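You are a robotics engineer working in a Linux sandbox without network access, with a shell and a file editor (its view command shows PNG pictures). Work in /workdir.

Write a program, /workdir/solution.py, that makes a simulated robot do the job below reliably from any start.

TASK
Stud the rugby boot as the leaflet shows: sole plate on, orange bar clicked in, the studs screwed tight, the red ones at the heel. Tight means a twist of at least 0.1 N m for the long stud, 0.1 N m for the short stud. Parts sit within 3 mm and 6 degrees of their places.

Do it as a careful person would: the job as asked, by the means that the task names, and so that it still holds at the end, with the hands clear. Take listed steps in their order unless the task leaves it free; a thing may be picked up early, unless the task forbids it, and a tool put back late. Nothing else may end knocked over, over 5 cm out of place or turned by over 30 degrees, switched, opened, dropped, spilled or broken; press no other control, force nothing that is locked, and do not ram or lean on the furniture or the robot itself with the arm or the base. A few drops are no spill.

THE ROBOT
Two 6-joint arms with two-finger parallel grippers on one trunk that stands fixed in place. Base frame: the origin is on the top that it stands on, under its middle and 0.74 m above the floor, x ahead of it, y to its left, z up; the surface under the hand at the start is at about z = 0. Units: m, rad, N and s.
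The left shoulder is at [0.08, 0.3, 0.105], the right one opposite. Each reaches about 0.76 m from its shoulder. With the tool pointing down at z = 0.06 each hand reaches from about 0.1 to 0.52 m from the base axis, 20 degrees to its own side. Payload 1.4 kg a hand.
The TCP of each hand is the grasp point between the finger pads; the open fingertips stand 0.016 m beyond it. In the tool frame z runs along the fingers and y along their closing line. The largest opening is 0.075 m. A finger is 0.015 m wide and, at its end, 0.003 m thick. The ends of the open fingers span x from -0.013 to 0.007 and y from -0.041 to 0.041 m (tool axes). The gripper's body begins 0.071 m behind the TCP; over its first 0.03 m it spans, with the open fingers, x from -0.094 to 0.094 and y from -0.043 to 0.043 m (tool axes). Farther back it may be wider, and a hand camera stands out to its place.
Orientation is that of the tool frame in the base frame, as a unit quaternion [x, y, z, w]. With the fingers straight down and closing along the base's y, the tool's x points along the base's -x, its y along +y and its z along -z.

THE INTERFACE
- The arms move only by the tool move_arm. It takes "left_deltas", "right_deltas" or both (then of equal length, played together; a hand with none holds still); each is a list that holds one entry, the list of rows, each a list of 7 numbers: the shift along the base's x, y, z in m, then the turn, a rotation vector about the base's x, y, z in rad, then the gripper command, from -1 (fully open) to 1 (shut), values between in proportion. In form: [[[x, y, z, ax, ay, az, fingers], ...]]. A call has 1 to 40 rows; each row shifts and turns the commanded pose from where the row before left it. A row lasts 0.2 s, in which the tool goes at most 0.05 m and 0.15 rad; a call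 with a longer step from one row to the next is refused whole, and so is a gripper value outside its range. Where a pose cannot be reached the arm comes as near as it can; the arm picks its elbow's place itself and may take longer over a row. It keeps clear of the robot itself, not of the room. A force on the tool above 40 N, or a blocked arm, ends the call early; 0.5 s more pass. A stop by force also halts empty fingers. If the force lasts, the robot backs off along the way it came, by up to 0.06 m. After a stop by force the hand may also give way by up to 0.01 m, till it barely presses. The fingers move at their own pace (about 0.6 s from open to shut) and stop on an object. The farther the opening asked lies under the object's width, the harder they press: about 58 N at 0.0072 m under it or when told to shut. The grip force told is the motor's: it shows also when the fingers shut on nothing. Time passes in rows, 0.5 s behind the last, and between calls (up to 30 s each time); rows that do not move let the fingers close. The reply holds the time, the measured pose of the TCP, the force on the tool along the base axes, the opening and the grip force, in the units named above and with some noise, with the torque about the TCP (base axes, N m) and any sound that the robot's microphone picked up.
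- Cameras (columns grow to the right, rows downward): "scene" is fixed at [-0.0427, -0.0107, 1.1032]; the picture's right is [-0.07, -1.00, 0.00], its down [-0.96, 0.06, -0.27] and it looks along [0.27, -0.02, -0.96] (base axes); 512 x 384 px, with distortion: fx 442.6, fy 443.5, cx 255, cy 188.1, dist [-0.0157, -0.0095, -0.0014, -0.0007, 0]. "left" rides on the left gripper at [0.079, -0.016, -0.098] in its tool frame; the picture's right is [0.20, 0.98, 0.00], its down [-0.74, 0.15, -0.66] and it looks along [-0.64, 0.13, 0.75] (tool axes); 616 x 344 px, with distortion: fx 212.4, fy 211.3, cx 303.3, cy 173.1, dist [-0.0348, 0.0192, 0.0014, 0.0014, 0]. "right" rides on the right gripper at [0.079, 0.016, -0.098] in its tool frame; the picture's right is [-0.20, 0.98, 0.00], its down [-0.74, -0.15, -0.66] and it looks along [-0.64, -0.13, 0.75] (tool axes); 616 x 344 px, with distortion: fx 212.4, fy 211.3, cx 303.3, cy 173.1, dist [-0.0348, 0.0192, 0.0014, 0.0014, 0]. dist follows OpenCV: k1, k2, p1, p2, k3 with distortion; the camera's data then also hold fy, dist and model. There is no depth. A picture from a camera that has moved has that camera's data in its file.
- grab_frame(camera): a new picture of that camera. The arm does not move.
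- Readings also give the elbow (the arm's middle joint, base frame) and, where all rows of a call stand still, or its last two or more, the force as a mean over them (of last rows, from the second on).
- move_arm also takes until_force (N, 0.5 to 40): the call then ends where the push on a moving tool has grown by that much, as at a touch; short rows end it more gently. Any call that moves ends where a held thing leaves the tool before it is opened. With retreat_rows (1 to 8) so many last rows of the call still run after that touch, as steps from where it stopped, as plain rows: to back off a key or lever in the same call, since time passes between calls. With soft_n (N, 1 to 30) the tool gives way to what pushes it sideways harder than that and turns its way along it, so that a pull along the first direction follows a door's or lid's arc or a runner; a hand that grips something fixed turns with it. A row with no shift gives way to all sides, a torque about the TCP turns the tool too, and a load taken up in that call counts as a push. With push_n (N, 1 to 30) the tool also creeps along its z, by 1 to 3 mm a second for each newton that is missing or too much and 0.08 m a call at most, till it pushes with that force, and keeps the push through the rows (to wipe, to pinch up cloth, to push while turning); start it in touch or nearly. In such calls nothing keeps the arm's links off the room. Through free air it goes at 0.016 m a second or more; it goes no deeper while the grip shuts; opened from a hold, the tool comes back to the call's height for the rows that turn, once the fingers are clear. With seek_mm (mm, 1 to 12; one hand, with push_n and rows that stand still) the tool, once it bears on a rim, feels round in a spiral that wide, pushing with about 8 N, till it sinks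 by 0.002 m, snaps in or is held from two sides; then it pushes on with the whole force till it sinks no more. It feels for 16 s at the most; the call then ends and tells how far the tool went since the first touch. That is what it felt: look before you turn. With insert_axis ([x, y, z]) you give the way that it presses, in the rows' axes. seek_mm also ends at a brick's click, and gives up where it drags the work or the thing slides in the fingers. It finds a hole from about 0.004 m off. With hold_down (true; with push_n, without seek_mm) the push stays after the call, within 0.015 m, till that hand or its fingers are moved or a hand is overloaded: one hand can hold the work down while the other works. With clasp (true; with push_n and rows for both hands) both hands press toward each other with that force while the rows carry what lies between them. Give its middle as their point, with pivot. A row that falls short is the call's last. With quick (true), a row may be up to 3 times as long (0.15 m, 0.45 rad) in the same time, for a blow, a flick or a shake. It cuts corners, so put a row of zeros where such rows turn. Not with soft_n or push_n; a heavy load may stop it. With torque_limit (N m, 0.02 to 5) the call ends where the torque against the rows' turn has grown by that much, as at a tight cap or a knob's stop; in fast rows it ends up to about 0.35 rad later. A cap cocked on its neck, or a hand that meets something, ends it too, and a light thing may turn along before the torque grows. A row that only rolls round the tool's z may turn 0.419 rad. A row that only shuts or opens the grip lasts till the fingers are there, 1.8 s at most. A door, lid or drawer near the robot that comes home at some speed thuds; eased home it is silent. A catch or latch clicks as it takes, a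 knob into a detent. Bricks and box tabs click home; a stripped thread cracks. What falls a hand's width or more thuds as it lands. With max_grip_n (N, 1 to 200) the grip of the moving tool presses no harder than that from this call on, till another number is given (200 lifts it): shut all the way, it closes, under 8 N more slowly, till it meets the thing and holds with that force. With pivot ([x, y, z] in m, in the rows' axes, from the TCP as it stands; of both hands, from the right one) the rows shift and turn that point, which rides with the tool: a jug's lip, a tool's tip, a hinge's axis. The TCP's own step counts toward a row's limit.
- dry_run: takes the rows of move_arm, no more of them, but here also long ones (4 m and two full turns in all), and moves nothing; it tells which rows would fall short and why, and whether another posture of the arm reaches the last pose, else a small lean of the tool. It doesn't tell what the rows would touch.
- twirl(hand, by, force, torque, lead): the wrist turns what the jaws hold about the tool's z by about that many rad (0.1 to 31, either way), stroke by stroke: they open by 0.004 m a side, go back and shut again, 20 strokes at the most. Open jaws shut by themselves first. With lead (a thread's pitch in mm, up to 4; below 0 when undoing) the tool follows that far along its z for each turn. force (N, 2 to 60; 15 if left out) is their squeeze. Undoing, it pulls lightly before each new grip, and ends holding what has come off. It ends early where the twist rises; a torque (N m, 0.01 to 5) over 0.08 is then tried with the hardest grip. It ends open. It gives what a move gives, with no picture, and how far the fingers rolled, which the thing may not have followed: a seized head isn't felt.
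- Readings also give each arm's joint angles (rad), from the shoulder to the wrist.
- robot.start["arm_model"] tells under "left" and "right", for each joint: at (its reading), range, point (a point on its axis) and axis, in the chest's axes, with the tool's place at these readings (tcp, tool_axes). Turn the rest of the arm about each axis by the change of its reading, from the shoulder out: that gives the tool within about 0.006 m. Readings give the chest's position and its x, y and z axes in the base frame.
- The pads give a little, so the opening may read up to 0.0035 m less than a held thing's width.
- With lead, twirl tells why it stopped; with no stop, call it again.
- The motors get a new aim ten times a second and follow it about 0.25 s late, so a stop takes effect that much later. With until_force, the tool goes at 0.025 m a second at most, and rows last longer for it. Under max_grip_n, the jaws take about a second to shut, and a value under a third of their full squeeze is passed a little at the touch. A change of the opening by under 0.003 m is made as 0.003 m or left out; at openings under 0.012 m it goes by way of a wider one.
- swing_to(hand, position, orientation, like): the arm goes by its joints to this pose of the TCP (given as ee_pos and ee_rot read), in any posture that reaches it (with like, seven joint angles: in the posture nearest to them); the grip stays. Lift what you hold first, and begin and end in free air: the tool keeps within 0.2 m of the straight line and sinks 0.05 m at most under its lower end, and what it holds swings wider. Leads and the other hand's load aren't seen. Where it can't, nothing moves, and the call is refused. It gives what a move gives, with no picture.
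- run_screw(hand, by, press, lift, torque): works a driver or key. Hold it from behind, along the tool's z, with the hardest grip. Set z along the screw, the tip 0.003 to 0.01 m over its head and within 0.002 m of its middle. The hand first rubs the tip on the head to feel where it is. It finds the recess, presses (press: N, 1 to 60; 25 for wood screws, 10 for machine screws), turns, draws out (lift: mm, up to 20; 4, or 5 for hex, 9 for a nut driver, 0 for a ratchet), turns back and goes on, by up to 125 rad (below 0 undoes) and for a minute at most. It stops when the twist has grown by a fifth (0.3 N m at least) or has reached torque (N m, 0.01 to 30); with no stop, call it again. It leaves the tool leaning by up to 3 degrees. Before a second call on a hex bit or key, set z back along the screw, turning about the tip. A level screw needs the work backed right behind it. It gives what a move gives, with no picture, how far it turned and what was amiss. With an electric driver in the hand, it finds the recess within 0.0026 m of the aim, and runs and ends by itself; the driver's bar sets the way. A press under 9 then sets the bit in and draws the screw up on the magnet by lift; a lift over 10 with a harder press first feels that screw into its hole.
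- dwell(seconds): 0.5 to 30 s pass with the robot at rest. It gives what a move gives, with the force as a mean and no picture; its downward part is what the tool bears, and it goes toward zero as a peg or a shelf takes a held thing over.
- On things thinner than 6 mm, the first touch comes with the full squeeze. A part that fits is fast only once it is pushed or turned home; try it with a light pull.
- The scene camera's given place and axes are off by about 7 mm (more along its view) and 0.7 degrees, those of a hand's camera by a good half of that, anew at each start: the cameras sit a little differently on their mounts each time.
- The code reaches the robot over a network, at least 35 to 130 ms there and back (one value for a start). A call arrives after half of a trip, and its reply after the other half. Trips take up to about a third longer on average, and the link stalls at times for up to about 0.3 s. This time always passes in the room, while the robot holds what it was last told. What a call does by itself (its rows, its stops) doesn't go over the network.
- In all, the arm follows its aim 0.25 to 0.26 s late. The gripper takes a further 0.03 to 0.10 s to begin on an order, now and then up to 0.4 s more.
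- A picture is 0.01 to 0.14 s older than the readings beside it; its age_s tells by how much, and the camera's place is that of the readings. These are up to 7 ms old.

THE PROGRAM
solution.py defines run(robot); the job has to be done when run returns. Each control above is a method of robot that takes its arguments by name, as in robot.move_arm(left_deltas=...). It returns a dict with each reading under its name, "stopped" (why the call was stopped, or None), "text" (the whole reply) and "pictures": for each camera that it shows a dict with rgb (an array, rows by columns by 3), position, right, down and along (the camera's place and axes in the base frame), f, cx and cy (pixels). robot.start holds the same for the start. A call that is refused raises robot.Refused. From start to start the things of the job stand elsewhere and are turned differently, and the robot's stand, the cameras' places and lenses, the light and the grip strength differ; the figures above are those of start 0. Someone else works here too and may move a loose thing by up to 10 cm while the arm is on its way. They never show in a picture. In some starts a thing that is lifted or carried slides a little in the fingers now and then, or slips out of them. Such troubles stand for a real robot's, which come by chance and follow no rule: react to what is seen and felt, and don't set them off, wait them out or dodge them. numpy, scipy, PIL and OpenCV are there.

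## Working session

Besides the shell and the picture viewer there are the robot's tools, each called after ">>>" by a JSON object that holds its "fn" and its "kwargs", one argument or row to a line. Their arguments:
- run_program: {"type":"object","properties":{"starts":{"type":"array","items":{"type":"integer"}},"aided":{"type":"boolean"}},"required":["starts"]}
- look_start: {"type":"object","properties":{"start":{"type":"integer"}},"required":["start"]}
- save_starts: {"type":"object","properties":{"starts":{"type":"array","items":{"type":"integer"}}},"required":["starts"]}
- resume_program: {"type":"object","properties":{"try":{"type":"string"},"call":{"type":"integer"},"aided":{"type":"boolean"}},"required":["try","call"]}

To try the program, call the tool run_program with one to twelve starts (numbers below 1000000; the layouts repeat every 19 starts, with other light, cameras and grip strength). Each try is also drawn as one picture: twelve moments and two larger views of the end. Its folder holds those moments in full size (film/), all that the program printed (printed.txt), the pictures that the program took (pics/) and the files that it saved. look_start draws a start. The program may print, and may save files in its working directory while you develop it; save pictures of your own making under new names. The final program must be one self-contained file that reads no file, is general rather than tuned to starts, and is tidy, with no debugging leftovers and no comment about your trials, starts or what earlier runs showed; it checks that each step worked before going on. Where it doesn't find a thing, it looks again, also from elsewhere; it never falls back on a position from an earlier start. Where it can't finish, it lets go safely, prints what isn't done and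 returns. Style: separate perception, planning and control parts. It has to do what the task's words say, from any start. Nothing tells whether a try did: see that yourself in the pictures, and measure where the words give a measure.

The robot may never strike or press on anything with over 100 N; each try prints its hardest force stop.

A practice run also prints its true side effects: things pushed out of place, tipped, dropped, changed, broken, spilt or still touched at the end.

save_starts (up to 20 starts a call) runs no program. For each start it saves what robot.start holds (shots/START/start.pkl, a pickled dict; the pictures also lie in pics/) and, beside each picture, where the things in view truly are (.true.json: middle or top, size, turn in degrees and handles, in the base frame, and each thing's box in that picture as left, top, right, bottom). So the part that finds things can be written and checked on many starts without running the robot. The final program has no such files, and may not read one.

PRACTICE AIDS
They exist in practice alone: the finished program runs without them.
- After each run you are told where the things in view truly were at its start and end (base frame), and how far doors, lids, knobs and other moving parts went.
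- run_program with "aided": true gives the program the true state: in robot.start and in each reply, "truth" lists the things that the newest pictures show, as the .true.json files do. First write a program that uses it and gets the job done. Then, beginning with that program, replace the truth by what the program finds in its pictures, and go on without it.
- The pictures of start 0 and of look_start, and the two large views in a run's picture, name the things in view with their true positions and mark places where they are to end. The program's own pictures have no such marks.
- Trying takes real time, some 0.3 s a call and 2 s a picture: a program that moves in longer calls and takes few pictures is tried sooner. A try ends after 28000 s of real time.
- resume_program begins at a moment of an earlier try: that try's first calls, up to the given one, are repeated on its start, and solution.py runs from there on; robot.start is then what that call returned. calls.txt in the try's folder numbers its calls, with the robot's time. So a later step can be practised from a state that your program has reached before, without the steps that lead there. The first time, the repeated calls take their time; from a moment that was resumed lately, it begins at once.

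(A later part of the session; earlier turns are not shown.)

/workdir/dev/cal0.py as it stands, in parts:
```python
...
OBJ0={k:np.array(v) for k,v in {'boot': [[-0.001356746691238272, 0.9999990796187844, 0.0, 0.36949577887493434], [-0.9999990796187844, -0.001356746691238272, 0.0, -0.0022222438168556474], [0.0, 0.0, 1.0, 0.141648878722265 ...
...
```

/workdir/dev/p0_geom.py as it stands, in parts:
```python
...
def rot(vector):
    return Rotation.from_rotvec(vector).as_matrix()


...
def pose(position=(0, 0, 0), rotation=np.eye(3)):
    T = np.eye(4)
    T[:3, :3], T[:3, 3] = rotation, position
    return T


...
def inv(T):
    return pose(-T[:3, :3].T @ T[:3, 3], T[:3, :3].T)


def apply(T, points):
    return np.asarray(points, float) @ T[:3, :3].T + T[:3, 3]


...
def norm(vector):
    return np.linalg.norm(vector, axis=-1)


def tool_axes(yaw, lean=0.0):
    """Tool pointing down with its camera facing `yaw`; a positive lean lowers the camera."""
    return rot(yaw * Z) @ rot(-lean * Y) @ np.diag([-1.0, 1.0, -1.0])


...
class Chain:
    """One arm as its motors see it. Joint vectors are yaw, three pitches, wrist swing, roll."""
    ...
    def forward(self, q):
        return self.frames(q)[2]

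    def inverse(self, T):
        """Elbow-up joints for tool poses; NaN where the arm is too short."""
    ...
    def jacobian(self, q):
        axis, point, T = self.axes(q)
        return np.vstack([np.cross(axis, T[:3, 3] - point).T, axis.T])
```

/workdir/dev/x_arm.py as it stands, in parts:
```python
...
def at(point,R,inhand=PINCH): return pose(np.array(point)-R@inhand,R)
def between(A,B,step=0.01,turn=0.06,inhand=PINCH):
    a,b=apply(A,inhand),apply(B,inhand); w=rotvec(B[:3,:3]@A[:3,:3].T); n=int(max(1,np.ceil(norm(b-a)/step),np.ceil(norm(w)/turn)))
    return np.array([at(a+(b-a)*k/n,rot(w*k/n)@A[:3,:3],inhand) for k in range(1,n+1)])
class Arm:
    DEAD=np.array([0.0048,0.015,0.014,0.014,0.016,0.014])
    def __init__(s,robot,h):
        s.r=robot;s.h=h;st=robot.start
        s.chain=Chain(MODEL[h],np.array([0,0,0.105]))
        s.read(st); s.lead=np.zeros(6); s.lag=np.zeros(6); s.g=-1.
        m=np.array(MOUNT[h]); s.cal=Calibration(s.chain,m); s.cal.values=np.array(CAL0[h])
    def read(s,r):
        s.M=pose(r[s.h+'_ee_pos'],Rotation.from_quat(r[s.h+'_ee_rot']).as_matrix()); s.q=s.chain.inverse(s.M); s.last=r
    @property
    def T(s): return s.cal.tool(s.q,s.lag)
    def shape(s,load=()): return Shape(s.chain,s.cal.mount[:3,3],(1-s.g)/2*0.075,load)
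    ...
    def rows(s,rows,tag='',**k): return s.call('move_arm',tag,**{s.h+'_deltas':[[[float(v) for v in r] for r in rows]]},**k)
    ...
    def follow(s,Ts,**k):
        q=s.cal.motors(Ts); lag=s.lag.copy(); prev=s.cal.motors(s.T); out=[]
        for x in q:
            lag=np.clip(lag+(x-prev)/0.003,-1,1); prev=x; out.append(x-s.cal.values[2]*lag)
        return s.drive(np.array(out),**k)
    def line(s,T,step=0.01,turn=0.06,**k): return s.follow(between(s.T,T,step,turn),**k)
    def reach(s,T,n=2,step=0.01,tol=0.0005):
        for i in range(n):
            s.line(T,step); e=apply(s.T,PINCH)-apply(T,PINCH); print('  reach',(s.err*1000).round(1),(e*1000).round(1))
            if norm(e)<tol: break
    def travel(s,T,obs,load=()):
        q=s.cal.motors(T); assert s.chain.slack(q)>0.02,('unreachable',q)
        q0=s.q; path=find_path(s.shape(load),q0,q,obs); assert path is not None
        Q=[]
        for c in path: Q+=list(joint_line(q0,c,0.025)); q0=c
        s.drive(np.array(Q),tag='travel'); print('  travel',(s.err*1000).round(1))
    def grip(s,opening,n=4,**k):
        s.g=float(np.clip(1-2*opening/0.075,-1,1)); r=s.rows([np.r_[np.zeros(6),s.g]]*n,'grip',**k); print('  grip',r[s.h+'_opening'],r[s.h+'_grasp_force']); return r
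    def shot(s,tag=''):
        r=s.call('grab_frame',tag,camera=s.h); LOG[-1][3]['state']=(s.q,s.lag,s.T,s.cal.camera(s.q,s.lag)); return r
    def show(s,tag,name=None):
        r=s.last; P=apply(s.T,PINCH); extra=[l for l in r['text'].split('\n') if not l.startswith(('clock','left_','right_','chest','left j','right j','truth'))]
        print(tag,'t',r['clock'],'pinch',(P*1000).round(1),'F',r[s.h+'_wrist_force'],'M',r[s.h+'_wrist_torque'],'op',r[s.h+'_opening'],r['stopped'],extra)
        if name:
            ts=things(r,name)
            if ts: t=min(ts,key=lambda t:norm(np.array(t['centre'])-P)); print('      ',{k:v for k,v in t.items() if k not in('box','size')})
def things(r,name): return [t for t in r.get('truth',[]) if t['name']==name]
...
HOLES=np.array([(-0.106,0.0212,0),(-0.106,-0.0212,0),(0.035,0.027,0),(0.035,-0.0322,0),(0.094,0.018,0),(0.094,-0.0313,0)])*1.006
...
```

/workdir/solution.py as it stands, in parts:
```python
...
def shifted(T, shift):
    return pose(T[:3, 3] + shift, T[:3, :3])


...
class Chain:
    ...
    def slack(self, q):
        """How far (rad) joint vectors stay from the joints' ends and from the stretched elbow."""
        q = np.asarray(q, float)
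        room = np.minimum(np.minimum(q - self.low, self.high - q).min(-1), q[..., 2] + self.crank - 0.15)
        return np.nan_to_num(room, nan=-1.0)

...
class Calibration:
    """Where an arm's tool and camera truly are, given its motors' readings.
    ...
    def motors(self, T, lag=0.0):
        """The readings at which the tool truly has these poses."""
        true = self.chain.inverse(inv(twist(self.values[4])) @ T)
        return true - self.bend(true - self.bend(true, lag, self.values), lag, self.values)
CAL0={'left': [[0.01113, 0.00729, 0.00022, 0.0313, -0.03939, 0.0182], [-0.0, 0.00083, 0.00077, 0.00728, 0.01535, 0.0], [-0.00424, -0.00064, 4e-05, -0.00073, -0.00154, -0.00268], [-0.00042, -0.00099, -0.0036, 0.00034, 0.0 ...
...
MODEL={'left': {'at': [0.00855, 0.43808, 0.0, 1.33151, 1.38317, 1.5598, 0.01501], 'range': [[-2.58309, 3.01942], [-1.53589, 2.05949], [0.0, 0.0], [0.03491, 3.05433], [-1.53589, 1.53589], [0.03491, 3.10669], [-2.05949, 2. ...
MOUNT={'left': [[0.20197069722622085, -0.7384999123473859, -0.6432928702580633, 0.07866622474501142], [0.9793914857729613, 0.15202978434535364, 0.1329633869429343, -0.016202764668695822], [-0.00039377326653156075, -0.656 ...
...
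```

```bash
cd /workdir; cat > tmp/v4.py <<'E'
exec(open('/workdir/tmp/common.py').read())
np.set_printoptions(precision=1,suppress=True,linewidth=190,formatter={'float':lambda x:'%5.1f'%x})
o=pickle.load(open('runs/008_start0/out.pkl','rb')); S=np.array([1,1,-1,1,1,1])
L=pickle.load(open('runs/008_start0/log.pkl','rb')); st=L[0][3]; ch=Chain(st['arm_model']['right'],np.array([0,0,0.105]))
p=None
for (tag,q,r0,t),l in list(zip(o,L[1:]))[71:130]:
    r=(np.array(l[3]['right_joint angles'])[ch.JOINTS]-ch.zero)*ch.sign
    pos=np.array(l[3]['right_ee_pos'])
    if p is not None: print(tag.ljust(6),'%3.0f'%((q-p[0])[0]*1000),'e',(q-r)*1000*S,'moved',(r-p[1])*1000*S,(r0-r)*1000,(ch.forward(r)[:3,3]-pos)*1000, np.array(l[3]['right_wrist_force']))
    p=(q,r)
E
python tmp/v4.py
```

```text
wait     0 e [  7.8   8.0  10.0   5.9   7.9  10.3] moved [  0.0   0.0  -0.0   2.0   0.0   0.0] [ -0.3  -1.3  -0.4   0.4  -0.0  -1.9] [  0.2   0.1  -0.4] [ -5.0  -1.7  -5.7]
wait     0 e [  7.8   8.0   8.0   5.9   7.9  10.3] moved [  0.0   0.0   2.0   0.0   0.0   0.0] [  0.2  -2.2   2.0  -1.3   0.2  -0.1] [  0.3  -0.0  -0.1] [ -3.8  -1.9  -5.2]
step     3 e [  1.8  11.0  11.0   6.9  10.9  12.3] moved [  9.0   0.0  -0.0   2.0   0.0   1.0] [ -2.3   1.2  -2.0   1.1   1.5   0.8] [ -0.3   0.4  -0.2] [ -4.8  -2.0  -6.3]
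step     3 e [  4.8   2.0   2.0   1.9  12.9   9.3] moved [  0.0  12.0  12.0   8.0   1.0   6.0] [ -1.3   0.2  -1.1   1.6   1.4  -0.1] [  0.1   0.2  -0.2] [ -3.3  -1.2  -4.8]
step     3 e [  7.8   5.0   5.0   4.9   9.9   5.3] moved [  0.0   0.0  -0.0   0.0   6.0   7.0] [  0.4  -1.1   1.5   0.5  -1.8  -1.0] [  0.4   0.3   0.1] [ -2.9  -1.5  -2.9]
step     3 e [  5.8   8.0   8.0   7.9  12.9   8.3] moved [  5.0   0.0  -0.0   0.0   0.0   0.0] [  0.3  -0.5   0.2   0.9  -0.7  -1.6] [  0.3   0.1  -0.1] [ -2.1  -1.7  -3.1]
step     3 e [  8.8   6.0   8.0   4.9   7.9   6.3] moved [  0.0   5.0   3.0   6.0   8.0   5.0] [  0.3   2.1  -3.6   2.0   0.8   0.6] [ -0.2  -0.3  -0.3] [ -4.8  -1.4  -5.7]
step     3 e [  6.8   9.0  11.0   7.9  10.9   9.3] moved [  5.0   0.0  -0.0   0.0   0.0   0.0] [  0.8  -0.7   0.1  -1.0   0.0   1.5] [ -0.1  -0.2  -0.2] [ -3.8  -2.1  -5.5]
step     3 e [  7.8   7.0  10.0   5.9   6.9   7.3] moved [  2.0   5.0   4.0   5.0   7.0   5.0] [  0.1   2.0  -3.2   1.7  -0.3   0.4] [ -0.3  -0.1  -0.3] [ -4.0  -3.2  -4.5]
step     3 e [  3.8  10.0  10.0   5.9   9.9  10.3] moved [  7.0   0.0   3.0   3.0   0.0   0.0] [  0.2   2.1  -2.3   2.2  -1.5  -0.1] [ -0.1   0.2   0.0] [ -4.7  -2.6  -5.1]
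step     3 e [  6.8  13.0  13.0   8.9   6.9   6.3] moved [  0.0   0.0  -0.0   0.0   6.0   7.0] [  0.6   0.7  -0.5  -0.1  -2.3   0.6] [ -0.3   0.1   0.1] [ -5.6  -1.5  -5.4]
step     3 e [  2.8   7.0   7.0   4.9   9.9   9.3] moved [  7.0   9.0   9.0   7.0   0.0   0.0] [ -1.3  -0.4   1.0   0.2  -1.0  -0.4] [  0.0   0.6   0.2] [ -4.8  -3.2  -5.6]
step     3 e [  5.8  10.0  10.0   5.9  11.9  10.3] moved [  0.0   0.0  -0.0   2.0   1.0   2.0] [ -0.9   0.7  -0.8   0.9   0.2  -1.1] [ -0.0   0.2   0.0] [ -3.0  -2.2  -4.7]
step     3 e [  6.8  13.0  11.0   8.9  10.9  10.3] moved [  2.0   0.0   2.0   0.0   4.0   3.0] [ -0.8  -1.2   3.6  -1.6   0.8   1.9] [  0.2   0.3   0.6] [ -2.8  -1.7  -4.6]
step     3 e [  4.8   6.0   5.0   0.9  11.9   9.3] moved [  5.0  10.0   9.0  11.0   2.0   4.0] [  0.2   0.8  -0.9  -1.1  -1.5   0.2] [ -0.5   0.0  -0.0] [ -2.7  -2.8  -4.3]
step     3 e [  4.8   9.0   8.0   3.9  11.9   7.3] moved [  3.0   0.0  -0.0   0.0   3.0   5.0] [ -0.4  -0.3   0.9  -1.8   0.1   1.1] [ -0.3   0.0   0.1] [ -4.4  -1.9  -4.2]
step    -3 e [  2.8   6.0   4.0   0.9   8.9   4.3] moved [ -1.0   0.0   1.0   0.0   0.0   0.0] [  0.0  -0.0   1.2  -1.5   0.0  -0.2] [ -0.2  -0.1   0.2] [ -4.0  -1.1  -4.1]
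step    -3 e [ -0.2   3.0   1.0  -2.1   7.9   3.3] moved [  0.0   0.0  -0.0   0.0  -2.0  -2.0] [ -0.2  -0.4   1.1  -1.1   2.1   2.0] [ -0.0  -0.2   0.1] [ -1.3  -1.4  -0.5]
step    -3 e [ -1.2   0.0  -2.0  -5.1   2.9  -1.7] moved [ -2.0   0.0  -0.0   0.0   2.0   2.0] [ -0.6   1.0  -0.4  -0.7   0.3  -0.3] [ -0.4  -0.0   0.1] [ -1.1  -0.2  -1.5]
step    -3 e [ -2.2  -3.0  -5.0  -8.1   1.9  -2.7] moved [ -2.0   0.0  -0.0   0.0  -2.0  -2.0] [ -0.1   0.8  -0.1  -0.7   2.5   1.4] [ -0.2  -0.4   0.1] [ -1.3   0.1  -1.9]
step    -3 e [ -5.2  -6.0  -8.0 -11.1  -1.1  -5.7] moved [  0.0   0.0  -0.0   0.0   0.0   0.0] [ -0.6  -2.1   2.6  -2.7   0.4   0.1] [ -0.1   0.1   0.0] [  2.6   0.2   3.9]
step    -3 e [ -6.2  -9.0 -11.0 -14.1  -4.1  -8.7] moved [ -2.0   0.0  -0.0   0.0   0.0   0.0] [ -0.1  -1.5   2.0  -2.2   0.6   0.9] [ -0.1  -0.1   0.0] [  0.4   1.6   2.0]
step    -3 e [ -6.2 -12.0 -13.0 -15.1  -6.1  -4.7] moved [ -3.0   0.0  -1.0  -2.0  -1.0  -7.0] [ -0.1  -1.0   0.4  -0.4   1.3   2.6] [  0.1  -0.1  -0.2] [  2.5   1.9   3.3]
step    -3 e [ -7.2 -14.0 -10.0 -11.1  -9.1  -7.7] moved [ -2.0  -1.0  -6.0  -7.0   0.0   0.0] [  0.6   0.0  -0.1  -0.8  -0.6   2.2] [ -0.2  -0.1  -0.0] [  4.5   2.1   4.6]
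step    -3 e [ -7.2 -17.0 -13.0 -12.1 -10.1  -5.7] moved [ -3.0   0.0  -0.0  -2.0  -2.0  -5.0] [ -0.1   0.6  -0.8   1.2  -1.1   0.4] [  0.0   0.2   0.0] [  5.0   3.2   5.1]
step    -3 e [ -6.2 -20.0 -16.0 -15.1  -9.1  -3.7] moved [ -4.0   0.0  -0.0   0.0  -4.0  -5.0] [ -0.3   1.1  -1.3   0.9   2.7  -0.7] [  0.0  -0.4  -0.0] [  5.3   2.5   4.8]
step    -3 e [ -6.2 -14.0  -9.0  -9.1 -11.1  -6.7] moved [ -3.0  -9.0 -10.0  -9.0  -1.0   0.0] [ -0.7   1.2  -0.6   0.3  -0.1  -1.0] [ -0.2   0.1   0.2] [  5.0   3.1   4.9]
step    -3 e [ -7.2 -17.0 -12.0 -11.1 -14.1  -9.7] moved [ -2.0   0.0  -0.0  -1.0   0.0   0.0] [ -0.9   0.8   0.0  -0.4   0.3   0.4] [ -0.3   0.1   0.2] [  4.5   2.2   4.5]
step    -3 e [ -3.2 -20.0 -13.0 -14.1 -15.1  -8.7] moved [ -7.0   0.0  -2.0   0.0  -2.0  -4.0] [  1.0  -0.0  -0.3  -1.2  -1.6  -0.1] [ -0.3  -0.1  -0.1] [  4.8   1.7   4.9]
step    -3 e [ -6.2 -18.0  -9.0 -11.1  -7.1  -6.7] moved [  0.0  -5.0  -7.0  -6.0 -11.0  -5.0] [  0.5  -2.7   1.7  -2.7   0.2  -1.8] [  0.0  -0.2  -0.4] [  4.3   2.0   2.2]
step    -3 e [ -5.2 -19.0 -12.0 -13.1 -10.1  -9.7] moved [ -4.0  -2.0  -0.0  -1.0   0.0   0.0] [  1.7   0.1  -0.4  -0.2  -1.2  -0.7] [  0.0  -0.3  -0.1] [  4.9   2.3   4.8]
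step    -3 e [ -7.2 -22.0 -13.0 -16.1 -12.1  -7.7] moved [ -1.0   0.0  -2.0   0.0  -1.0  -5.0] [ -1.0  -0.6   0.0  -1.7  -0.5  -0.9] [ -0.4   0.2  -0.2] [  2.4   2.0   2.6]
step    -3 e [ -6.2 -18.0 -13.0 -13.1  -9.1  -6.7] moved [ -4.0  -7.0  -3.0  -6.0  -6.0  -4.0] [ -0.1  -0.8   0.7  -0.4  -0.9  -0.9] [  0.1   0.2  -0.0] [  5.1   2.8   5.5]
step    -3 e [ -6.2 -21.0 -16.0 -16.1 -12.1  -9.7] moved [ -3.0   0.0  -0.0   0.0   0.0   0.0] [ -1.4  -0.5   0.8  -0.3   0.1   0.7] [ -0.0   0.4   0.1] [  5.2   2.4   5.0]
step    -3 e [ -5.2 -15.0  -9.0 -11.1 -10.1  -5.7] moved [ -4.0  -9.0 -10.0  -8.0  -5.0  -7.0] [  1.4   0.9   0.2  -0.3  -2.3  -0.5] [ -0.1  -0.1   0.3] [  3.8   2.3   3.5]
step    -3 e [ -3.2 -18.0 -12.0 -12.1 -13.1  -8.7] moved [ -5.0   0.0  -0.0  -2.0   0.0   0.0] [  0.3  -0.1   1.1  -0.1  -1.0   1.4] [  0.1   0.2   0.3] [  4.6   1.7   4.4]
step    -3 e [ -4.2 -16.0 -11.0 -12.1 -11.1  -6.7] moved [ -2.0  -5.0  -4.0  -3.0  -5.0  -5.0] [  0.7  -1.1   0.2  -2.1  -1.1   0.2] [ -0.3  -0.1  -0.3] [  4.8   2.2   3.9]
step    -3 e [ -4.2 -17.0 -14.0 -15.1 -14.1  -9.7] moved [ -3.0  -2.0  -0.0   0.0   0.0   0.0] [  0.6   0.8  -0.2  -1.6  -0.3   1.2] [ -0.5  -0.2   0.1] [  4.9   1.6   4.5]
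step     3 e [ -2.2 -14.0 -11.0 -10.1 -11.1  -4.7] moved [  1.0   0.0  -0.0  -2.0   0.0  -2.0] [ -0.6   0.7   0.0   0.1   1.4   1.1] [ -0.1  -0.0   0.2] [  4.8   2.6   3.8]
step     3 e [  0.8 -13.0  -8.0  -7.1  -8.1  -1.7] moved [  0.0   2.0  -0.0   0.0   0.0   0.0] [  1.1  -1.9   1.4  -0.7   1.1   1.4] [  0.4  -0.4  -0.2] [  2.7   0.8   2.8]
step     3 e [ -0.2 -10.0  -5.0  -4.1  -5.1   1.3] moved [  4.0   0.0  -0.0   0.0   0.0   0.0] [ -0.3  -0.9  -0.0  -0.3   0.6   0.9] [  0.0   0.0  -0.3] [  1.3   0.4   1.5]
step     3 e [  0.8  -7.0  -2.0  -1.1  -4.1   4.3] moved [  2.0   0.0  -0.0   0.0   2.0   0.0] [ -0.7  -0.6  -0.8   0.2  -1.6   1.3] [ -0.2   0.5  -0.3] [  2.2   0.2   1.5]
step     3 e [  3.8  -4.0   1.0   1.9  -1.1   5.3] moved [  0.0   0.0  -0.0   0.0   0.0   2.0] [ -0.9  -1.0   1.0  -1.4   0.8   1.5] [ -0.1   0.1  -0.0] [ -0.8  -0.5  -1.3]
step     3 e [  6.8  -1.0   4.0   4.9   1.9   8.3] moved [  0.0   0.0  -0.0   0.0   0.0   0.0] [ -0.1   0.8  -1.1   0.9   0.7   0.9] [ -0.0  -0.1  -0.0] [ -1.1  -1.1  -2.0]
step     3 e [  2.8   2.0   7.0   7.9   4.9  11.3] moved [  7.0   0.0  -0.0   0.0   0.0   0.0] [ -1.7  -0.1  -0.1   0.5   1.9   1.7] [  0.0   0.3  -0.0] [  0.0  -1.1  -1.4]
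step     3 e [  4.8   5.0  10.0   5.9   6.9  14.3] moved [  1.0   0.0  -0.0   5.0   1.0   0.0] [  1.0   0.2  -1.2   0.0   0.1   0.2] [ -0.1  -0.4  -0.2] [ -3.9  -1.8  -5.5]
step     3 e [  3.8   6.0   8.0   3.9   9.9  10.3] moved [  4.0   2.0   5.0   5.0   0.0   7.0] [  0.4  -0.4  -0.9   0.7   0.8   0.2] [  0.2  -0.2  -0.3] [ -4.2  -3.1  -5.8]
step     3 e [  4.8   9.0  11.0   6.9  12.9  13.3] moved [  2.0   0.0  -0.0   0.0   0.0   0.0] [  0.1  -0.9   0.5  -0.1   0.5   0.4] [  0.2  -0.0  -0.1] [ -4.4  -1.6  -5.8]
step     3 e [  4.8  12.0  14.0   9.9  11.9  11.3] moved [  3.0   0.0  -0.0   0.0   4.0   5.0] [ -0.2   0.7  -1.5   0.1   0.6  -1.5] [ -0.2  -0.2  -0.2] [ -3.7  -2.1  -4.2]
step     3 e [  2.8   7.0   6.0   3.9  12.9  10.3] moved [  5.0   8.0  11.0   9.0   2.0   4.0] [  0.6   2.5  -0.3   1.1  -1.2  -0.6] [ -0.1  -0.0   0.6] [ -3.8  -1.1  -3.7]
step     3 e [  5.8  10.0   9.0   6.9  12.9  13.3] moved [  0.0   0.0  -0.0   0.0   3.0   0.0] [  0.7  -0.5   3.5  -2.0  -0.4  -1.4] [  0.2  -0.1   0.8] [ -2.7  -0.5  -3.9]
step     3 e [  4.8  13.0  12.0   9.9  11.9  11.3] moved [  4.0   0.0  -0.0   0.0   4.0   5.0] [  0.8   3.0  -2.0   2.1  -2.4  -2.5] [ -0.1  -0.0   0.4] [ -4.0  -0.9  -3.2]
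step     3 e [  7.8   9.0  12.0   7.9   6.9   9.3] moved [  0.0   7.0   3.0   5.0   8.0   5.0] [  0.7   0.3   0.6  -0.7  -0.9  -0.2] [ -0.1  -0.1   0.2] [ -5.2  -2.8  -5.6]
step     3 e [  5.8  12.0  11.0   5.9   9.9   8.3] moved [  5.0   0.0   4.0   5.0   0.0   4.0] [  0.4   2.7  -1.9   2.4  -0.9  -0.4] [ -0.0   0.0   0.3] [ -5.0  -2.5  -5.5]
step    30 e [  0.8  10.0  10.0   7.9  14.9  12.3] moved [ 35.0  32.0  31.0  28.0  25.0  26.0] [ -1.2  -0.6  -0.4  -0.1  -0.0  -0.7] [ -0.1   0.3  -0.3] [ -5.4  -2.2  -5.0]
step   -30 e [ -3.2 -18.0 -20.0 -19.1 -11.1 -12.7] moved [-26.0  -2.0  -0.0  -3.0  -4.0  -5.0] [ -1.5   0.9  -2.1   0.7   1.1   0.6] [ -0.3   0.2  -0.3] [  4.3   2.5   4.4]
step    30 e [  5.8  10.0  12.0   8.9  11.9  14.3] moved [ 21.0   2.0  -2.0   2.0   7.0   3.0] [ -1.2  -2.0   2.3  -2.4   1.4  -0.8] [ -0.0   0.1  -0.0] [ -4.4  -3.1  -4.4]
step   -30 e [ -1.2 -18.0 -18.0 -15.1 -13.1 -10.7] moved [-23.0  -2.0  -0.0  -6.0  -5.0  -5.0] [ -0.1   0.6  -0.1   0.9   1.0   1.0] [  0.1  -0.0   0.1] [  3.6   1.9   4.2]
```

```bash
cd /workdir; cat > tmp/v5.py <<'E'
exec(open('/workdir/tmp/common.py').read())
np.set_printoptions(precision=1,suppress=True,linewidth=190,formatter={'float':lambda x:'%7.1f'%x})
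L=pickle.load(open(f'runs/{sys.argv[1]}/log.pkl','rb')); st=L[0][3]; h=sys.argv[2]; ch=Chain(st['arm_model'][h],np.array([0,0,0.105]))
J=lambda r:(np.array(r[h+'_joint angles'])[ch.JOINTS]-ch.zero)*ch.sign
cmd=ch.forward(J(st)); p=J(st)
for n,tag,k,r in L:
    if n=='move_arm' and h+'_deltas' in k:
        for row in k[h+'_deltas'][0]:
            cmd=pose(cmd[:3,3]+row[:3],rot(row[3:6])@cmd[:3,:3])
            if len(sys.argv)>3: print('      ',(ch.inverse(cmd)-p)*1000)
        print(tag.ljust(7),len(k[h+'_deltas'][0]),'moved',(J(r)-p)*1000,'e',(ch.inverse(cmd)-J(r))*1000,'q',J(r)*1000,r['stopped']); p=J(r)
E
python tmp/v5.py 006_start0 right
```

```text
travel  22 moved [ -143.0  -778.0  1007.0  -623.0    13.0   155.0] e [   -5.3   -17.8    17.1   -15.6    10.6     7.7] q [ -134.0  -326.0  2292.0   803.0    24.8   143.0] None
        5 moved [  -11.0    40.0   139.0  -157.0    -9.0   -16.0] e [   -1.4    10.0    17.2   -38.7   -15.0    -9.8] q [ -145.0  -286.0  2431.0   646.0    15.8   127.0] None
        2 moved [   18.0   -12.0     5.0   -49.0     5.0    16.0] e [    3.0   -11.0    13.9   -13.9    14.9    12.4] q [ -127.0  -298.0  2436.0   597.0    20.8   143.0] None
grip    4 moved [    0.0     0.0     0.0    -2.0     2.0     2.0] e [    3.0   -11.0    13.9   -11.9    12.9    10.4] q [ -127.0  -298.0  2436.0   595.0    22.8   145.0] None
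        6 moved [  -13.0   -42.0  -172.0   250.0     5.0   -16.0] e [   -3.8    -7.6   -19.6    15.3     8.1    -9.0] q [ -140.0  -340.0  2264.0   845.0    27.8   129.0] None
travel  22 moved [  798.0   473.0  -887.0   413.0   -77.0  -173.0] e [    2.2    18.7   -24.3    16.7    -9.5   -10.4] q [  658.0   133.0  1377.0  1258.0   -49.2   -44.0] None
        4 moved [    0.0   -21.0   138.0  -122.0    28.0    -8.0] e [    3.3   -21.5    10.4   -14.3     8.9    -7.9] q [  658.0   112.0  1515.0  1136.0   -21.2   -52.0] None
        2 moved [    0.0    -7.0     2.0    -3.0   -21.0    21.0] e [    5.4   -22.6    13.9   -12.0   -16.9     7.8] q [  658.0   105.0  1517.0  1133.0   -42.2   -31.0] None
        2 moved [    2.0    -4.0     5.0     0.0     9.0   -25.0] e [    3.5   -20.1    13.0   -12.1    15.1   -10.2] q [  660.0   101.0  1522.0  1133.0   -33.2   -56.0] None
        9 moved [    0.0   -22.0    58.0   -46.0     0.0    16.0] e [    3.5    -3.8    17.9   -19.4   -17.6    13.4] q [  660.0    79.0  1580.0  1087.0   -33.2   -40.0] None
```

```bash
cd /workdir; python - <<'E'
s=open('dev/x_arm.py').read()
s=s.replace("s.q=s.chain.inverse(s.M); s.last=r","""s.last=r
        q=(np.array(r[s.h+'_joint angles'])[s.chain.JOINTS]-s.chain.zero)*s.chain.sign; J=s.chain.jacobian(q)[:3]
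        s.q=q+J.T@np.linalg.solve(J@J.T+0.35**2*np.eye(3),s.M[:3,3]-s.chain.forward(q)[:3,3])""")
s=s.replace("DEAD=np.array([0.0048,0.015,0.014,0.014,0.016,0.014])","DEAD=np.array([0.004,0.013,0.013,0.0105,0.011,0.0095])")
open('dev/x_arm.py','w').write(s)
E
cat > dev/x1.py <<'E'
def near(r,name,P): return min(things(r,name),key=lambda t:norm(np.array(t['centre'])-P))
def work(robot,L,R,obs):
    S=np.array([0.293,-0.332,0.015]); B=OBJ0['boot']; H=apply(B,HOLES[5])
    A=tool_axes(0.0,0.35)
    R.g=0.0
    R.travel(at(S+0.05*Z,A),obs)
    R.reach(at(S+0.012*Z,A)); R.shot(); R.show('at stud','long stud')
    R.grip(0); R.show('gripped','long stud')
    inhand=apply(inv(R.T),S); print('inhand',inhand)
    R.reach(at(S+0.06*Z,A),1);R.show('lifted','long stud')
    A=tool_axes(0.6,0.35)
    R.travel(at(H+0.04*Z,A,inhand),obs); R.shot(); R.show('over','long stud'); print('hole',H,apply(R.T,inhand))
    R.reach(at(H+0.012*Z,A,inhand),3); R.shot(); R.show('near','long stud'); print(apply(R.T,inhand))
    R.rows([[0,0,0,0,0,0,1]]*2,push_n=8,seek_mm=5,insert_axis=[0,0,-1]); R.shot(); R.show('seek','long stud'); print(apply(R.T,inhand))
E
./mkx dev/x1.py
```

```text
(no output)
```

>>> {"fn": "run_program", "kwargs": {
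  "starts": [0],
  "aided": true
}}

```text
start 0: the program ran to its end; ended at 38 s after 14 calls; force stops 0; side effects: boot stud2 is still touched; picture: runs/009_start0/film.png
truly, at the start (base frame, m): sole plate middle [0.509, 0.336, 0.015], turned -9.0 degrees; torsion bar middle [0.256, 0.108, 0.007], turned 61.0 degrees; long stud middle [0.43, -0.173, 0.009], turned 2.0 degrees; long stud middle [0.293, -0.332, 0.022], turned -90.0 degrees; short stud middle [0.152, -0.091, 0.009], turned -133.0 degrees; short stud middle [0.154, -0.168, 0.009], turned -71.0 degrees; short stud middle [0.428, -0.287, 0.009], turned 61.0 degrees; short stud middle [0.482, -0.372, 0.009], turned -43.0 degrees; stud holder middle [0.32, -0.28, 0.008], turned -90.0 degrees; sole plate rest middle [0.51, 0.34, 0.006], turned -9.0 degrees; leaflet middle [0.616, -0.069, 0.133], turned -104.0 degrees
truly, at the end (base frame, m): sole plate middle [0.509, 0.336, 0.015], turned -9.0 degrees; torsion bar middle [0.256, 0.108, 0.007], turned 61.0 degrees; long stud middle [0.43, -0.173, 0.009], turned 2.0 degrees; long stud middle [0.338, -0.096, 0.15], turned -56.0 degrees; short stud middle [0.152, -0.091, 0.009], turned -133.0 degrees; short stud middle [0.154, -0.168, 0.009], turned -71.0 degrees; short stud middle [0.428, -0.287, 0.009], turned 61.0 degrees; short stud middle [0.482, -0.372, 0.009], turned -43.0 degrees; sole plate rest middle [0.51, 0.34, 0.006], turned -9.0 degrees; stud holder middle [0.32, -0.28, 0.008], turned -90.0 degrees; leaflet middle [0.616, -0.069, 0.133], turned -104.0 degrees
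  travel [ 1.3  7.3 -6.7  8.6  0.5  1.5]
  reach [-5.2 -5.6  8.3 -0.6  1.6  2.4] [-2.2 -0.7 -1.2]
  reach [-1.4  5.2 -1.2 -6.1 -3.5 -3.2] [ 1.3 -1.1 -0.5]
at stud t 7.5 pinch [ 294.3 -333.1   26.5] F [-5.3, -0.7, -1.6] M [0.05, 0.06, 0.09] op 0.0381 None []
       {'name': 'long stud', 'centre': [0.293, -0.332, 0.022], 'yaw': -90.0, 'tilt': 0, 'foot_top_z': [0.008, 0.036]}
  grip 0.0156 57.7
gripped t 9.1 pinch [ 294.6 -332.7   26.7] F [-3.9, -1.4, 0.5] M [0.04, 0.06, 0.07] op 0.0156 None []
       {'name': 'long stud', 'centre': [0.293, -0.331, 0.022], 'yaw': -91.0, 'tilt': 0, 'foot_top_z': [0.008, 0.036]}
inhand [0.0036 0.0008 0.0205]
  reach [ 0.8 -6.4  3.8 -6.   1.9  3. ] [0.7 0.2 0.5]
lifted t 10.9 pinch [ 293.7 -331.8   75.5] F [1.1, 0.5, -4.3] M [-0.06, -0.07, -0.06] op 0.0156 None []
       {'name': 'long stud', 'centre': [0.292, -0.331, 0.071], 'yaw': -90.0, 'tilt': 0, 'foot_top_z': [0.057, 0.085]}
  travel [-1.1 -2.   1.  -1.4  6.1  1.3]
over t 16.0 pinch [340.1 -96.8 193.9] F [-5.1, -4.1, -5.1] M [0.1, -0.03, 0.1] op 0.0156 None []
       {'name': 'long stud', 'centre': [0.339, -0.096, 0.189], 'yaw': -56.0, 'tilt': 1, 'foot_top_z': [0.175, 0.203]}
hole [ 0.3379 -0.0967  0.1416] [ 0.3383 -0.097   0.1822]
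  reach [-4.   6.5  1.5  2.8  0.1  1.5] [ 0.4 -1.5 -2.6]
  reach [-0.9  4.6 -3.7  2.6 -2.9  0.5] [ 0.8 -0.5 -0.5]
  reach [ 1.6 -2.4 -0.7 -1.5  3.5  0.5] [-0.3  1.   1.1]
near t 19.4 pinch [339.3 -95.5 166.5] F [5.9, 3.8, 4.3] M [-0.1, -0.01, 0.03] op 0.0156 None []
       {'name': 'long stud', 'centre': [0.339, -0.095, 0.161], 'yaw': -56.0, 'tilt': 0, 'foot_top_z': [0.147, 0.175]}
[ 0.3376 -0.0957  0.1547]
seek t 38.1 pinch [340.5 -99.2 153.1] F [-1.4, 0.4, 14.2] M [-0.19, 0.27, -0.1] op 0.0156 None ['the right tool went since the first touch: [0.0007, -0.0005, 0.0]']
       {'name': 'long stud', 'centre': [0.338, -0.096, 0.15], 'yaw': -56.0, 'tilt': 2, 'foot_top_z': [0.135, 0.164]}
[ 0.339  -0.0991  0.1413]
```

```bash
cd /workdir; cat runs/009_start0/calls.txt | tail -4; cat > dev/x3.py <<'E'
def work(robot,L,R,obs):
    B=OBJ0['boot']; H=apply(B,HOLES[5]); R.g=1
    R.grip(0.03); R.shot(); R.show('open','long stud')
    inhand=np.array([0.002,0,0.0205])
    H=H+0.002*Z
    for k in range(10):
        R.follow(between(R.T,at(H,tool_axes(1.2,0.35),inhand),0.01,0.12,inhand)); R.line(at(H,tool_axes(1.2,0.35),inhand)); R.show('back','long stud')
        R.grip(0); R.show('shut','long stud')
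        for y in (0.7,0.15):
            r=R.follow(between(at(H,R.T[:3,:3],inhand),at(H,tool_axes(y,0.35),inhand),0.01,0.06,inhand),torque_limit=0.4); R.show('turned','long stud')
            if r['stopped']: break
        R.grip(0.03)
        if r['stopped']: break
    R.shot(); R.show('end','long stud')
E
./mkx dev/x3.py
```

```text
11 19.4 s move_arm
12 19.5 s grab_frame
13 38.1 s move_arm
14 38.1 s grab_frame
```

>>> {"fn": "resume_program", "kwargs": {
  "try": "009_start0",
  "call": 13,
  "aided": true
}}

```text
start 0: the program ran to its end; ended at 164 s after 63 calls; force stops 0; side effects: none; picture: runs/010_start0/film.png
truly, at the start (base frame, m): sole plate middle [0.509, 0.336, 0.015], turned -9.0 degrees; torsion bar middle [0.256, 0.108, 0.007], turned 61.0 degrees; long stud middle [0.43, -0.173, 0.009], turned 2.0 degrees; long stud middle [0.293, -0.332, 0.022], turned -90.0 degrees; short stud middle [0.152, -0.091, 0.009], turned -133.0 degrees; short stud middle [0.154, -0.168, 0.009], turned -71.0 degrees; short stud middle [0.428, -0.287, 0.009], turned 61.0 degrees; short stud middle [0.482, -0.372, 0.009], turned -43.0 degrees; stud holder middle [0.32, -0.28, 0.008], turned -90.0 degrees; sole plate rest middle [0.51, 0.34, 0.006], turned -9.0 degrees; leaflet middle [0.616, -0.069, 0.133], turned -104.0 degrees
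truly, at the end (base frame, m): sole plate middle [0.509, 0.336, 0.015], turned -9.0 degrees; torsion bar middle [0.256, 0.108, 0.007], turned 61.0 degrees; long stud middle [0.43, -0.173, 0.009], turned 2.0 degrees; long stud middle [0.338, -0.096, 0.15], turned 38.0 degrees; short stud middle [0.152, -0.091, 0.009], turned -133.0 degrees; short stud middle [0.154, -0.168, 0.009], turned -71.0 degrees; short stud middle [0.428, -0.287, 0.009], turned 61.0 degrees; short stud middle [0.482, -0.372, 0.009], turned -43.0 degrees; sole plate rest middle [0.51, 0.34, 0.006], turned -9.0 degrees; stud holder middle [0.32, -0.28, 0.008], turned -90.0 degrees; leaflet middle [0.616, -0.069, 0.133], turned -104.0 degrees
t_top_z': [0.136, 0.164]}
turned t 134.2 pinch [339.  -97.4 154.7] F [6.8, 4.4, 2.4] M [0.0, 0.11, 0.03] op 0.0156 None []
       {'name': 'long stud', 'centre': [0.338, -0.097, 0.152], 'yaw': -171.0, 'tilt': 0, 'foot_top_z': [0.138, 0.166]}
turned t 136.9 pinch [338.1 -97.6 158.1] F [-3.6, -6.7, -4.8] M [0.09, -0.02, 0.08] op 0.0156 None []
       {'name': 'long stud', 'centre': [0.337, -0.097, 0.156], 'yaw': 158.0, 'tilt': 1, 'foot_top_z': [0.142, 0.17]}
  grip 0.0297 0.0
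back t 142.7 pinch [337.5 -96.6 155.7] F [-6.2, -2.5, -4.4] M [-0.01, -0.1, -0.09] op 0.0297 None []
       {'name': 'long stud', 'centre': [0.338, -0.097, 0.15], 'yaw': 156.0, 'tilt': 0, 'foot_top_z': [0.136, 0.164]}
  grip 0.0156 57.7
shut t 144.2 pinch [337.9 -96.9 155.8] F [-3.7, -1.1, -0.5] M [-0.03, -0.03, -0.08] op 0.0156 None []
       {'name': 'long stud', 'centre': [0.338, -0.097, 0.15], 'yaw': 159.0, 'tilt': 0, 'foot_top_z': [0.136, 0.164]}
turned t 146.8 pinch [338.5 -97.5 155.8] F [4.2, 1.7, 4.1] M [-0.04, 0.1, 0.09] op 0.0156 None []
       {'name': 'long stud', 'centre': [0.339, -0.096, 0.15], 'yaw': 130.0, 'tilt': 0, 'foot_top_z': [0.136, 0.164]}
turned t 149.6 pinch [338.1 -97.1 155.6] F [-5.8, -6.0, 0.8] M [0.1, -0.03, 0.09] op 0.0156 None []
       {'name': 'long stud', 'centre': [0.338, -0.096, 0.15], 'yaw': 99.0, 'tilt': 1, 'foot_top_z': [0.136, 0.164]}
  grip 0.0297 0.0
back t 155.1 pinch [338.4 -96.6 154.7] F [-0.5, 0.3, -3.2] M [-0.03, -0.08, -0.09] op 0.0297 None []
       {'name': 'long stud', 'centre': [0.338, -0.096, 0.15], 'yaw': 98.0, 'tilt': 0, 'foot_top_z': [0.136, 0.164]}
  grip 0.0156 57.8
shut t 156.6 pinch [338.4 -97.  154.7] F [-0.6, 0.1, -0.5] M [-0.02, -0.05, -0.06] op 0.0156 None []
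       {'name': 'long stud', 'centre': [0.339, -0.097, 0.15], 'yaw': 99.0, 'tilt': 0, 'foot_top_z': [0.136, 0.164]}
turned t 159.2 pinch [337.9 -97.7 154.6] F [6.1, 2.3, 3.8] M [-0.01, 0.08, 0.1] op 0.0156 None []
       {'name': 'long stud', 'centre': [0.338, -0.096, 0.15], 'yaw': 69.0, 'tilt': 0, 'foot_top_z': [0.136, 0.164]}
turned t 162.0 pinch [337.6 -97.6 154.3] F [-4.4, -4.8, -0.1] M [0.07, -0.03, 0.12] op 0.0156 None []
       {'name': 'long stud', 'centre': [0.338, -0.096, 0.15], 'yaw': 38.0, 'tilt': 0, 'foot_top_z': [0.136, 0.164]}
  grip 0.0297 0.0
end t 164.0 pinch [337.7 -97.9 154.5] F [1.4, -0.8, -1.1] M [0.01, 0.02, 0.03] op 0.0297 None []
       {'name': 'long stud', 'centre': [0.338, -0.096, 0.15], 'yaw': 38.0, 'tilt': 0, 'foot_top_z': [0.136, 0.164]}
```

```bash
cd /workdir; cat > dev/x4.py <<'E'
def near(r,name,P): return min(things(r,name),key=lambda t:norm(np.array(t['centre'])-P))
def work(robot,L,R,obs):
    B=OBJ0['boot']; P=OBJ0['plate']; lean=0.3
    TIP=np.array([0.005,0,0.016])
    G=at((-0.0375-0.004,-0.001,-0.0042),tool_axes(0,lean),TIP)   # tool in plate frame
    L.g=1-2*0.065/0.075
    L.travel(shifted(P@G,0.04*Z),obs); L.shot()
    L.reach(P@G,3); L.shot(); L.show('at plate','sole plate')
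    L.grip(0); L.show('gripped','sole plate')
    G=inv(P)@L.T; print(G)
    L.reach(shifted(P@G,0.05*Z),1);L.shot();L.show('lifted','sole plate')
    L.line(shifted(P@G,0.17*Z-0.1*X)); 
    Bt=shifted(B,0.001*Z)
    L.line(shifted(Bt@G,0.04*Z),0.02,0.08); L.shot(); L.show('over','sole plate'); print((L.T@inv(G))[:3])
    L.reach(shifted(Bt@G,0.008*Z),3); L.shot(); L.show('near','sole plate'); print((L.T@inv(G))[:3])
E
./mkx dev/x4.py; python - <<'E'
exec(open('/workdir/solution.py').read())
ch=Chain(MODEL['left'],np.array([0,0,0.105])); print(ch.low,ch.high)
c=Calibration(ch,np.array(MOUNT['left']));c.values=np.array(CAL0['left'])
for lean in (0,0.1,0.2,0.3,0.4,0.5):
    G=at((-0.0415,-0.001,-0.0042),tool_axes(0,lean),np.array([0.005,0,0.016]))
    print(lean,[ (c.motors(T).round(2),ch.slack(c.motors(T)).round(2)) for T in (OBJ0['plate']@G,shifted(OBJ0['boot']@G,0.04*Z))])
E
```

```text
[-3.0194 -1.5359  0.0349 -1.5359 -1.5359 -2.0595] [2.5831 2.0595 3.0543 1.5359 1.5359 2.0595]
0 [(array([ 0.06,  0.76,  1.17,  1.19,  0.04, -0.26]), np.float64(0.35)), (array([nan, nan, nan, nan, nan, nan]), np.float64(-1.0))]
0.1 [(array([ 0.07,  0.64,  1.34,  1.03,  0.02, -0.26]), np.float64(0.51)), (array([nan, nan, nan, nan, nan, nan]), np.float64(-1.0))]
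0.2 [(array([ 0.09,  0.54,  1.5 ,  0.87, -0.01, -0.27]), np.float64(0.66)), (array([-0.74,  0.63,  0.67,  1.67, -0.12, -0.85]), np.float64(-0.13))]
0.3 [(array([ 0.1 ,  0.45,  1.65,  0.72, -0.04, -0.28]), np.float64(0.81)), (array([-0.71,  0.52,  0.86,  1.53, -0.2 , -0.87]), np.float64(0.01))]
0.4 [(array([ 0.11,  0.36,  1.78,  0.57, -0.07, -0.28]), np.float64(0.96)), (array([-0.67,  0.42,  1.01,  1.41, -0.29, -0.89]), np.float64(0.13))]
0.5 [(array([ 0.13,  0.29,  1.92,  0.42, -0.1 , -0.28]), np.float64(1.11)), (array([-0.63,  0.35,  1.15,  1.3 , -0.38, -0.9 ]), np.float64(0.23))]
```

```bash
cd /workdir; sed -i 's/lean=0.3/lean=0.35/' dev/x4.py; ./mkx dev/x4.py
```

```text
(no output)
```

>>> {"fn": "run_program", "kwargs": {
  "starts": [0],
  "aided": true
}}

```text
start 0: the program ran to its end; ended at 21 s after 15 calls; force stops 0; side effects: boot plate is still touched; picture: runs/011_start0/film.png
truly, at the start (base frame, m): sole plate middle [0.509, 0.336, 0.015], turned -9.0 degrees; torsion bar middle [0.256, 0.108, 0.007], turned 61.0 degrees; long stud middle [0.43, -0.173, 0.009], turned 2.0 degrees; long stud middle [0.293, -0.332, 0.022], turned -90.0 degrees; short stud middle [0.152, -0.091, 0.009], turned -133.0 degrees; short stud middle [0.154, -0.168, 0.009], turned -71.0 degrees; short stud middle [0.428, -0.287, 0.009], turned 61.0 degrees; short stud middle [0.482, -0.372, 0.009], turned -43.0 degrees; stud holder middle [0.32, -0.28, 0.008], turned -90.0 degrees; sole plate rest middle [0.51, 0.34, 0.006], turned -9.0 degrees; leaflet middle [0.616, -0.069, 0.133], turned -104.0 degrees
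truly, at the end (base frame, m): sole plate middle [0.366, 0.0, 0.144], turned -89.0 degrees; torsion bar middle [0.256, 0.108, 0.007], turned 61.0 degrees; long stud middle [0.43, -0.173, 0.009], turned 2.0 degrees; long stud middle [0.293, -0.332, 0.022], turned -90.0 degrees; short stud middle [0.152, -0.091, 0.009], turned -133.0 degrees; short stud middle [0.154, -0.168, 0.009], turned -71.0 degrees; short stud middle [0.428, -0.287, 0.009], turned 61.0 degrees; short stud middle [0.482, -0.372, 0.009], turned -43.0 degrees; stud holder middle [0.32, -0.28, 0.008], turned -90.0 degrees; leaflet middle [0.616, -0.069, 0.133], turned -104.0 degrees; sole plate rest middle [0.51, 0.34, 0.006], turned -9.0 degrees
  travel [ 1.2 11.7  2.2  2.8 -0.6  3.9]
  reach [ -2.3 -17.3  -3.2   2.2  -1.1  -7.3] [ 2.  -0.6  7.6]
  reach [-1.4 -2.8  5.7 -6.1  3.8 -0.8] [-0.1 -0.3 -0.3]
at plate t 5.0 pinch [474.3 342.9  20.6] F [-0.1, -0.8, 3.6] M [-0.04, 0.07, -0.1] op 0.0651 None []
       {'name': 'sole plate', 'centre': [0.509, 0.336, 0.015], 'yaw': -9.0, 'tilt': 0, 'foot_top_z': [0.012, 0.017]}
  grip 0.0441 58.1
gripped t 6.6 pinch [474.5 343.2  20.2] F [2.2, -0.4, 4.4] M [0.1, 0.18, -0.07] op 0.0441 None []
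       {'name': 'sole plate', 'centre': [0.511, 0.337, 0.015], 'yaw': -8.0, 'tilt': 0, 'foot_top_z': [0.012, 0.017]}
[[-0.9378 -0.0012  0.3473 -0.0422]
 [-0.0006  1.      0.002  -0.001 ]
 [-0.3473  0.0017 -0.9378  0.0119]
 [ 0.      0.      0.      1.    ]]
  reach [ 2.2 21.7 10.   3.7  3.8 -0.2] [ -4.7   0.9 -11.5]
lifted t 8.3 pinch [469.8 344.1  58.7] F [0.1, -0.6, -3.9] M [-0.01, -0.01, -0.04] op 0.0441 None []
       {'name': 'sole plate', 'centre': [0.505, 0.338, 0.05], 'yaw': -8.0, 'tilt': 2, 'foot_top_z': [0.042, 0.058]}
over t 17.0 pinch [368.8  37.3 189.9] F [-7.9, 6.1, -8.7] M [0.08, -0.11, 0.08] op 0.0441 None []
       {'name': 'sole plate', 'centre': [0.367, 0.001, 0.183], 'yaw': -89.0, 'tilt': 0, 'foot_top_z': [0.179, 0.187]}
[[ 0.0055  1.     -0.0018  0.37  ]
 [-0.9999  0.0055  0.0151  0.0004]
 [ 0.0151  0.0017  0.9999  0.1872]]
  reach [ 1.4  8.6 -5.4 11.5 -0.1 -3. ] [-0.4  1.3 -2.2]
  reach [ 1.3  8.7 -5.4 11.4 -0.2 -6.5] [-0.5  1.3 -2.1]
  reach [ 0.9  3.8  1.3  6.   0.7 -6.5] [-0.6  1.4 -2. ]
near t 20.8 pinch [367.9  35.9 151.9] F [8.8, -5.0, 4.4] M [0.02, 0.08, -0.17] op 0.0441 None []
       {'name': 'sole plate', 'centre': [0.366, 0.0, 0.144], 'yaw': -89.0, 'tilt': 1, 'foot_top_z': [0.139, 0.149]}
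[[-0.0063  1.      0.0059  0.3687]
 [-1.     -0.0063 -0.0074 -0.0008]
 [-0.0074 -0.006   1.      0.1484]]
```

```bash
cd /workdir; tail -3 runs/011_start0/calls.txt; cat > dev/x5.py <<'E'
def work(robot,L,R,obs):
    L.g=1; L.shot()
    L.rows([[0,0,0,0,0,0,1]]*2,push_n=6,seek_mm=3,insert_axis=[0,0,-1]); L.shot(); L.show('seek','sole plate')
    L.grip(0.06); L.show('open','sole plate')
    L.line(shifted(L.T,0.04*Z)); L.shot(); L.show('up','sole plate')
E
./mkx dev/x5.py
```

```text
13 19.7 s move_arm
14 20.8 s move_arm
15 20.9 s grab_frame
```

>>> {"fn": "resume_program", "kwargs": {
  "try": "011_start0",
  "call": 14,
  "aided": true
}}

```text
start 0: the program ran to its end; ended at 42 s after 6 calls; force stops 0; side effects: none; picture: runs/012_start0/film.png
truly, at the start (base frame, m): sole plate middle [0.509, 0.336, 0.015], turned -9.0 degrees; torsion bar middle [0.256, 0.108, 0.007], turned 61.0 degrees; long stud middle [0.43, -0.173, 0.009], turned 2.0 degrees; long stud middle [0.293, -0.332, 0.022], turned -90.0 degrees; short stud middle [0.152, -0.091, 0.009], turned -133.0 degrees; short stud middle [0.154, -0.168, 0.009], turned -71.0 degrees; short stud middle [0.428, -0.287, 0.009], turned 61.0 degrees; short stud middle [0.482, -0.372, 0.009], turned -43.0 degrees; stud holder middle [0.32, -0.28, 0.008], turned -90.0 degrees; sole plate rest middle [0.51, 0.34, 0.006], turned -9.0 degrees; leaflet middle [0.616, -0.069, 0.133], turned -104.0 degrees
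truly, at the end (base frame, m): sole plate middle [0.367, 0.0, 0.14], turned -90.0 degrees; torsion bar middle [0.256, 0.108, 0.007], turned 61.0 degrees; long stud middle [0.43, -0.173, 0.009], turned 2.0 degrees; long stud middle [0.293, -0.332, 0.022], turned -90.0 degrees; short stud middle [0.152, -0.091, 0.009], turned -133.0 degrees; short stud middle [0.154, -0.168, 0.009], turned -71.0 degrees; short stud middle [0.428, -0.287, 0.009], turned 61.0 degrees; short stud middle [0.482, -0.372, 0.009], turned -43.0 degrees; stud holder middle [0.32, -0.28, 0.008], turned -90.0 degrees; leaflet middle [0.616, -0.069, 0.133], turned -104.0 degrees; sole plate rest middle [0.51, 0.34, 0.006], turned -9.0 degrees
seek t 38.6 pinch [367.5  34.7 149.4] F [-3.7, 4.1, 12.2] M [0.31, 0.42, -0.29] op 0.0441 None ['the left tool went since the first touch: [-0.0001, 0.0002, -0.0008]']
       {'name': 'sole plate', 'centre': [0.366, 0.0, 0.143], 'yaw': -89.0, 'tilt': 1, 'foot_top_z': [0.137, 0.149]}
  grip 0.0603 0.8
open t 40.4 pinch [373.   32.2 147.7] F [-2.2, 4.1, 12.7] M [0.16, 0.54, -0.23] op 0.0603 None []
       {'name': 'sole plate', 'centre': [0.366, 0.0, 0.143], 'yaw': -89.0, 'tilt': 1, 'foot_top_z': [0.138, 0.148]}
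up t 42.2 pinch [382.   22.3 161.9] F [-7.5, 6.4, -5.1] M [-0.03, 0.1, 0.07] op 0.06 None []
       {'name': 'sole plate', 'centre': [0.367, 0.0, 0.14], 'yaw': -90.0, 'tilt': 0, 'foot_top_z': [0.138, 0.143]}
```

```bash
cd /workdir; ls runs/011_start0/pics runs/012_start0/pics runs/010_start0/pics runs/009_start0/pics; cat tmp/mont.py; python tmp/mont.py tmp/a.png 2 1.5 runs/011_start0/pics/*left.png runs/012_start0/pics/*left.png
```

```text
runs/009_start0/pics:
000_left.json
000_left.png
000_right.json
000_right.png
000_scene.json
000_scene.png
005_right.json
005_right.png
010_right.json
010_right.png
014_right.json
014_right.png
017_right.json
017_right.png

runs/010_start0/pics:
019_right.json
019_right.png
098_right.json
098_right.png

runs/011_start0/pics:
000_left.json
000_left.png
000_right.json
000_right.png
000_scene.json
000_scene.png
002_left.json
002_left.png
005_left.json
005_left.png
009_left.json
009_left.png
013_left.json
013_left.png
018_left.json
018_left.png

runs/012_start0/pics:
019_left.json
019_left.png
022_left.json
022_left.png
025_left.json
025_left.png
import cv2, numpy as np, sys
def mont(files, cols, out, scale=1):
    ims=[cv2.imread(f) for f in files]
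    ims=[cv2.resize(i,None,fx=scale,fy=scale,interpolation=cv2.INTER_CUBIC) for i in ims]
    h=max(i.shape[0] for i in ims); w=max(i.shape[1] for i in ims)
    rows=(len(ims)+cols-1)//cols
    M=np.zeros((rows*h,cols*w,3),np.uint8)
    for k,i in enumerate(ims):
        M[(k//cols)*h:(k//cols)*h+i.shape[0],(k%cols)*w:(k%cols)*w+i.shape[1]]=i
        cv2.putText(M,files[k][-32:],((k%cols)*w+3,(k//cols)*h+14),0,0.45,(0,255,255),1)
    cv2.imwrite(out,M)
if __name__=='__main__':
    mont(sys.argv[4:],int(sys.argv[2]),sys.argv[1],float(sys.argv[3]))
```

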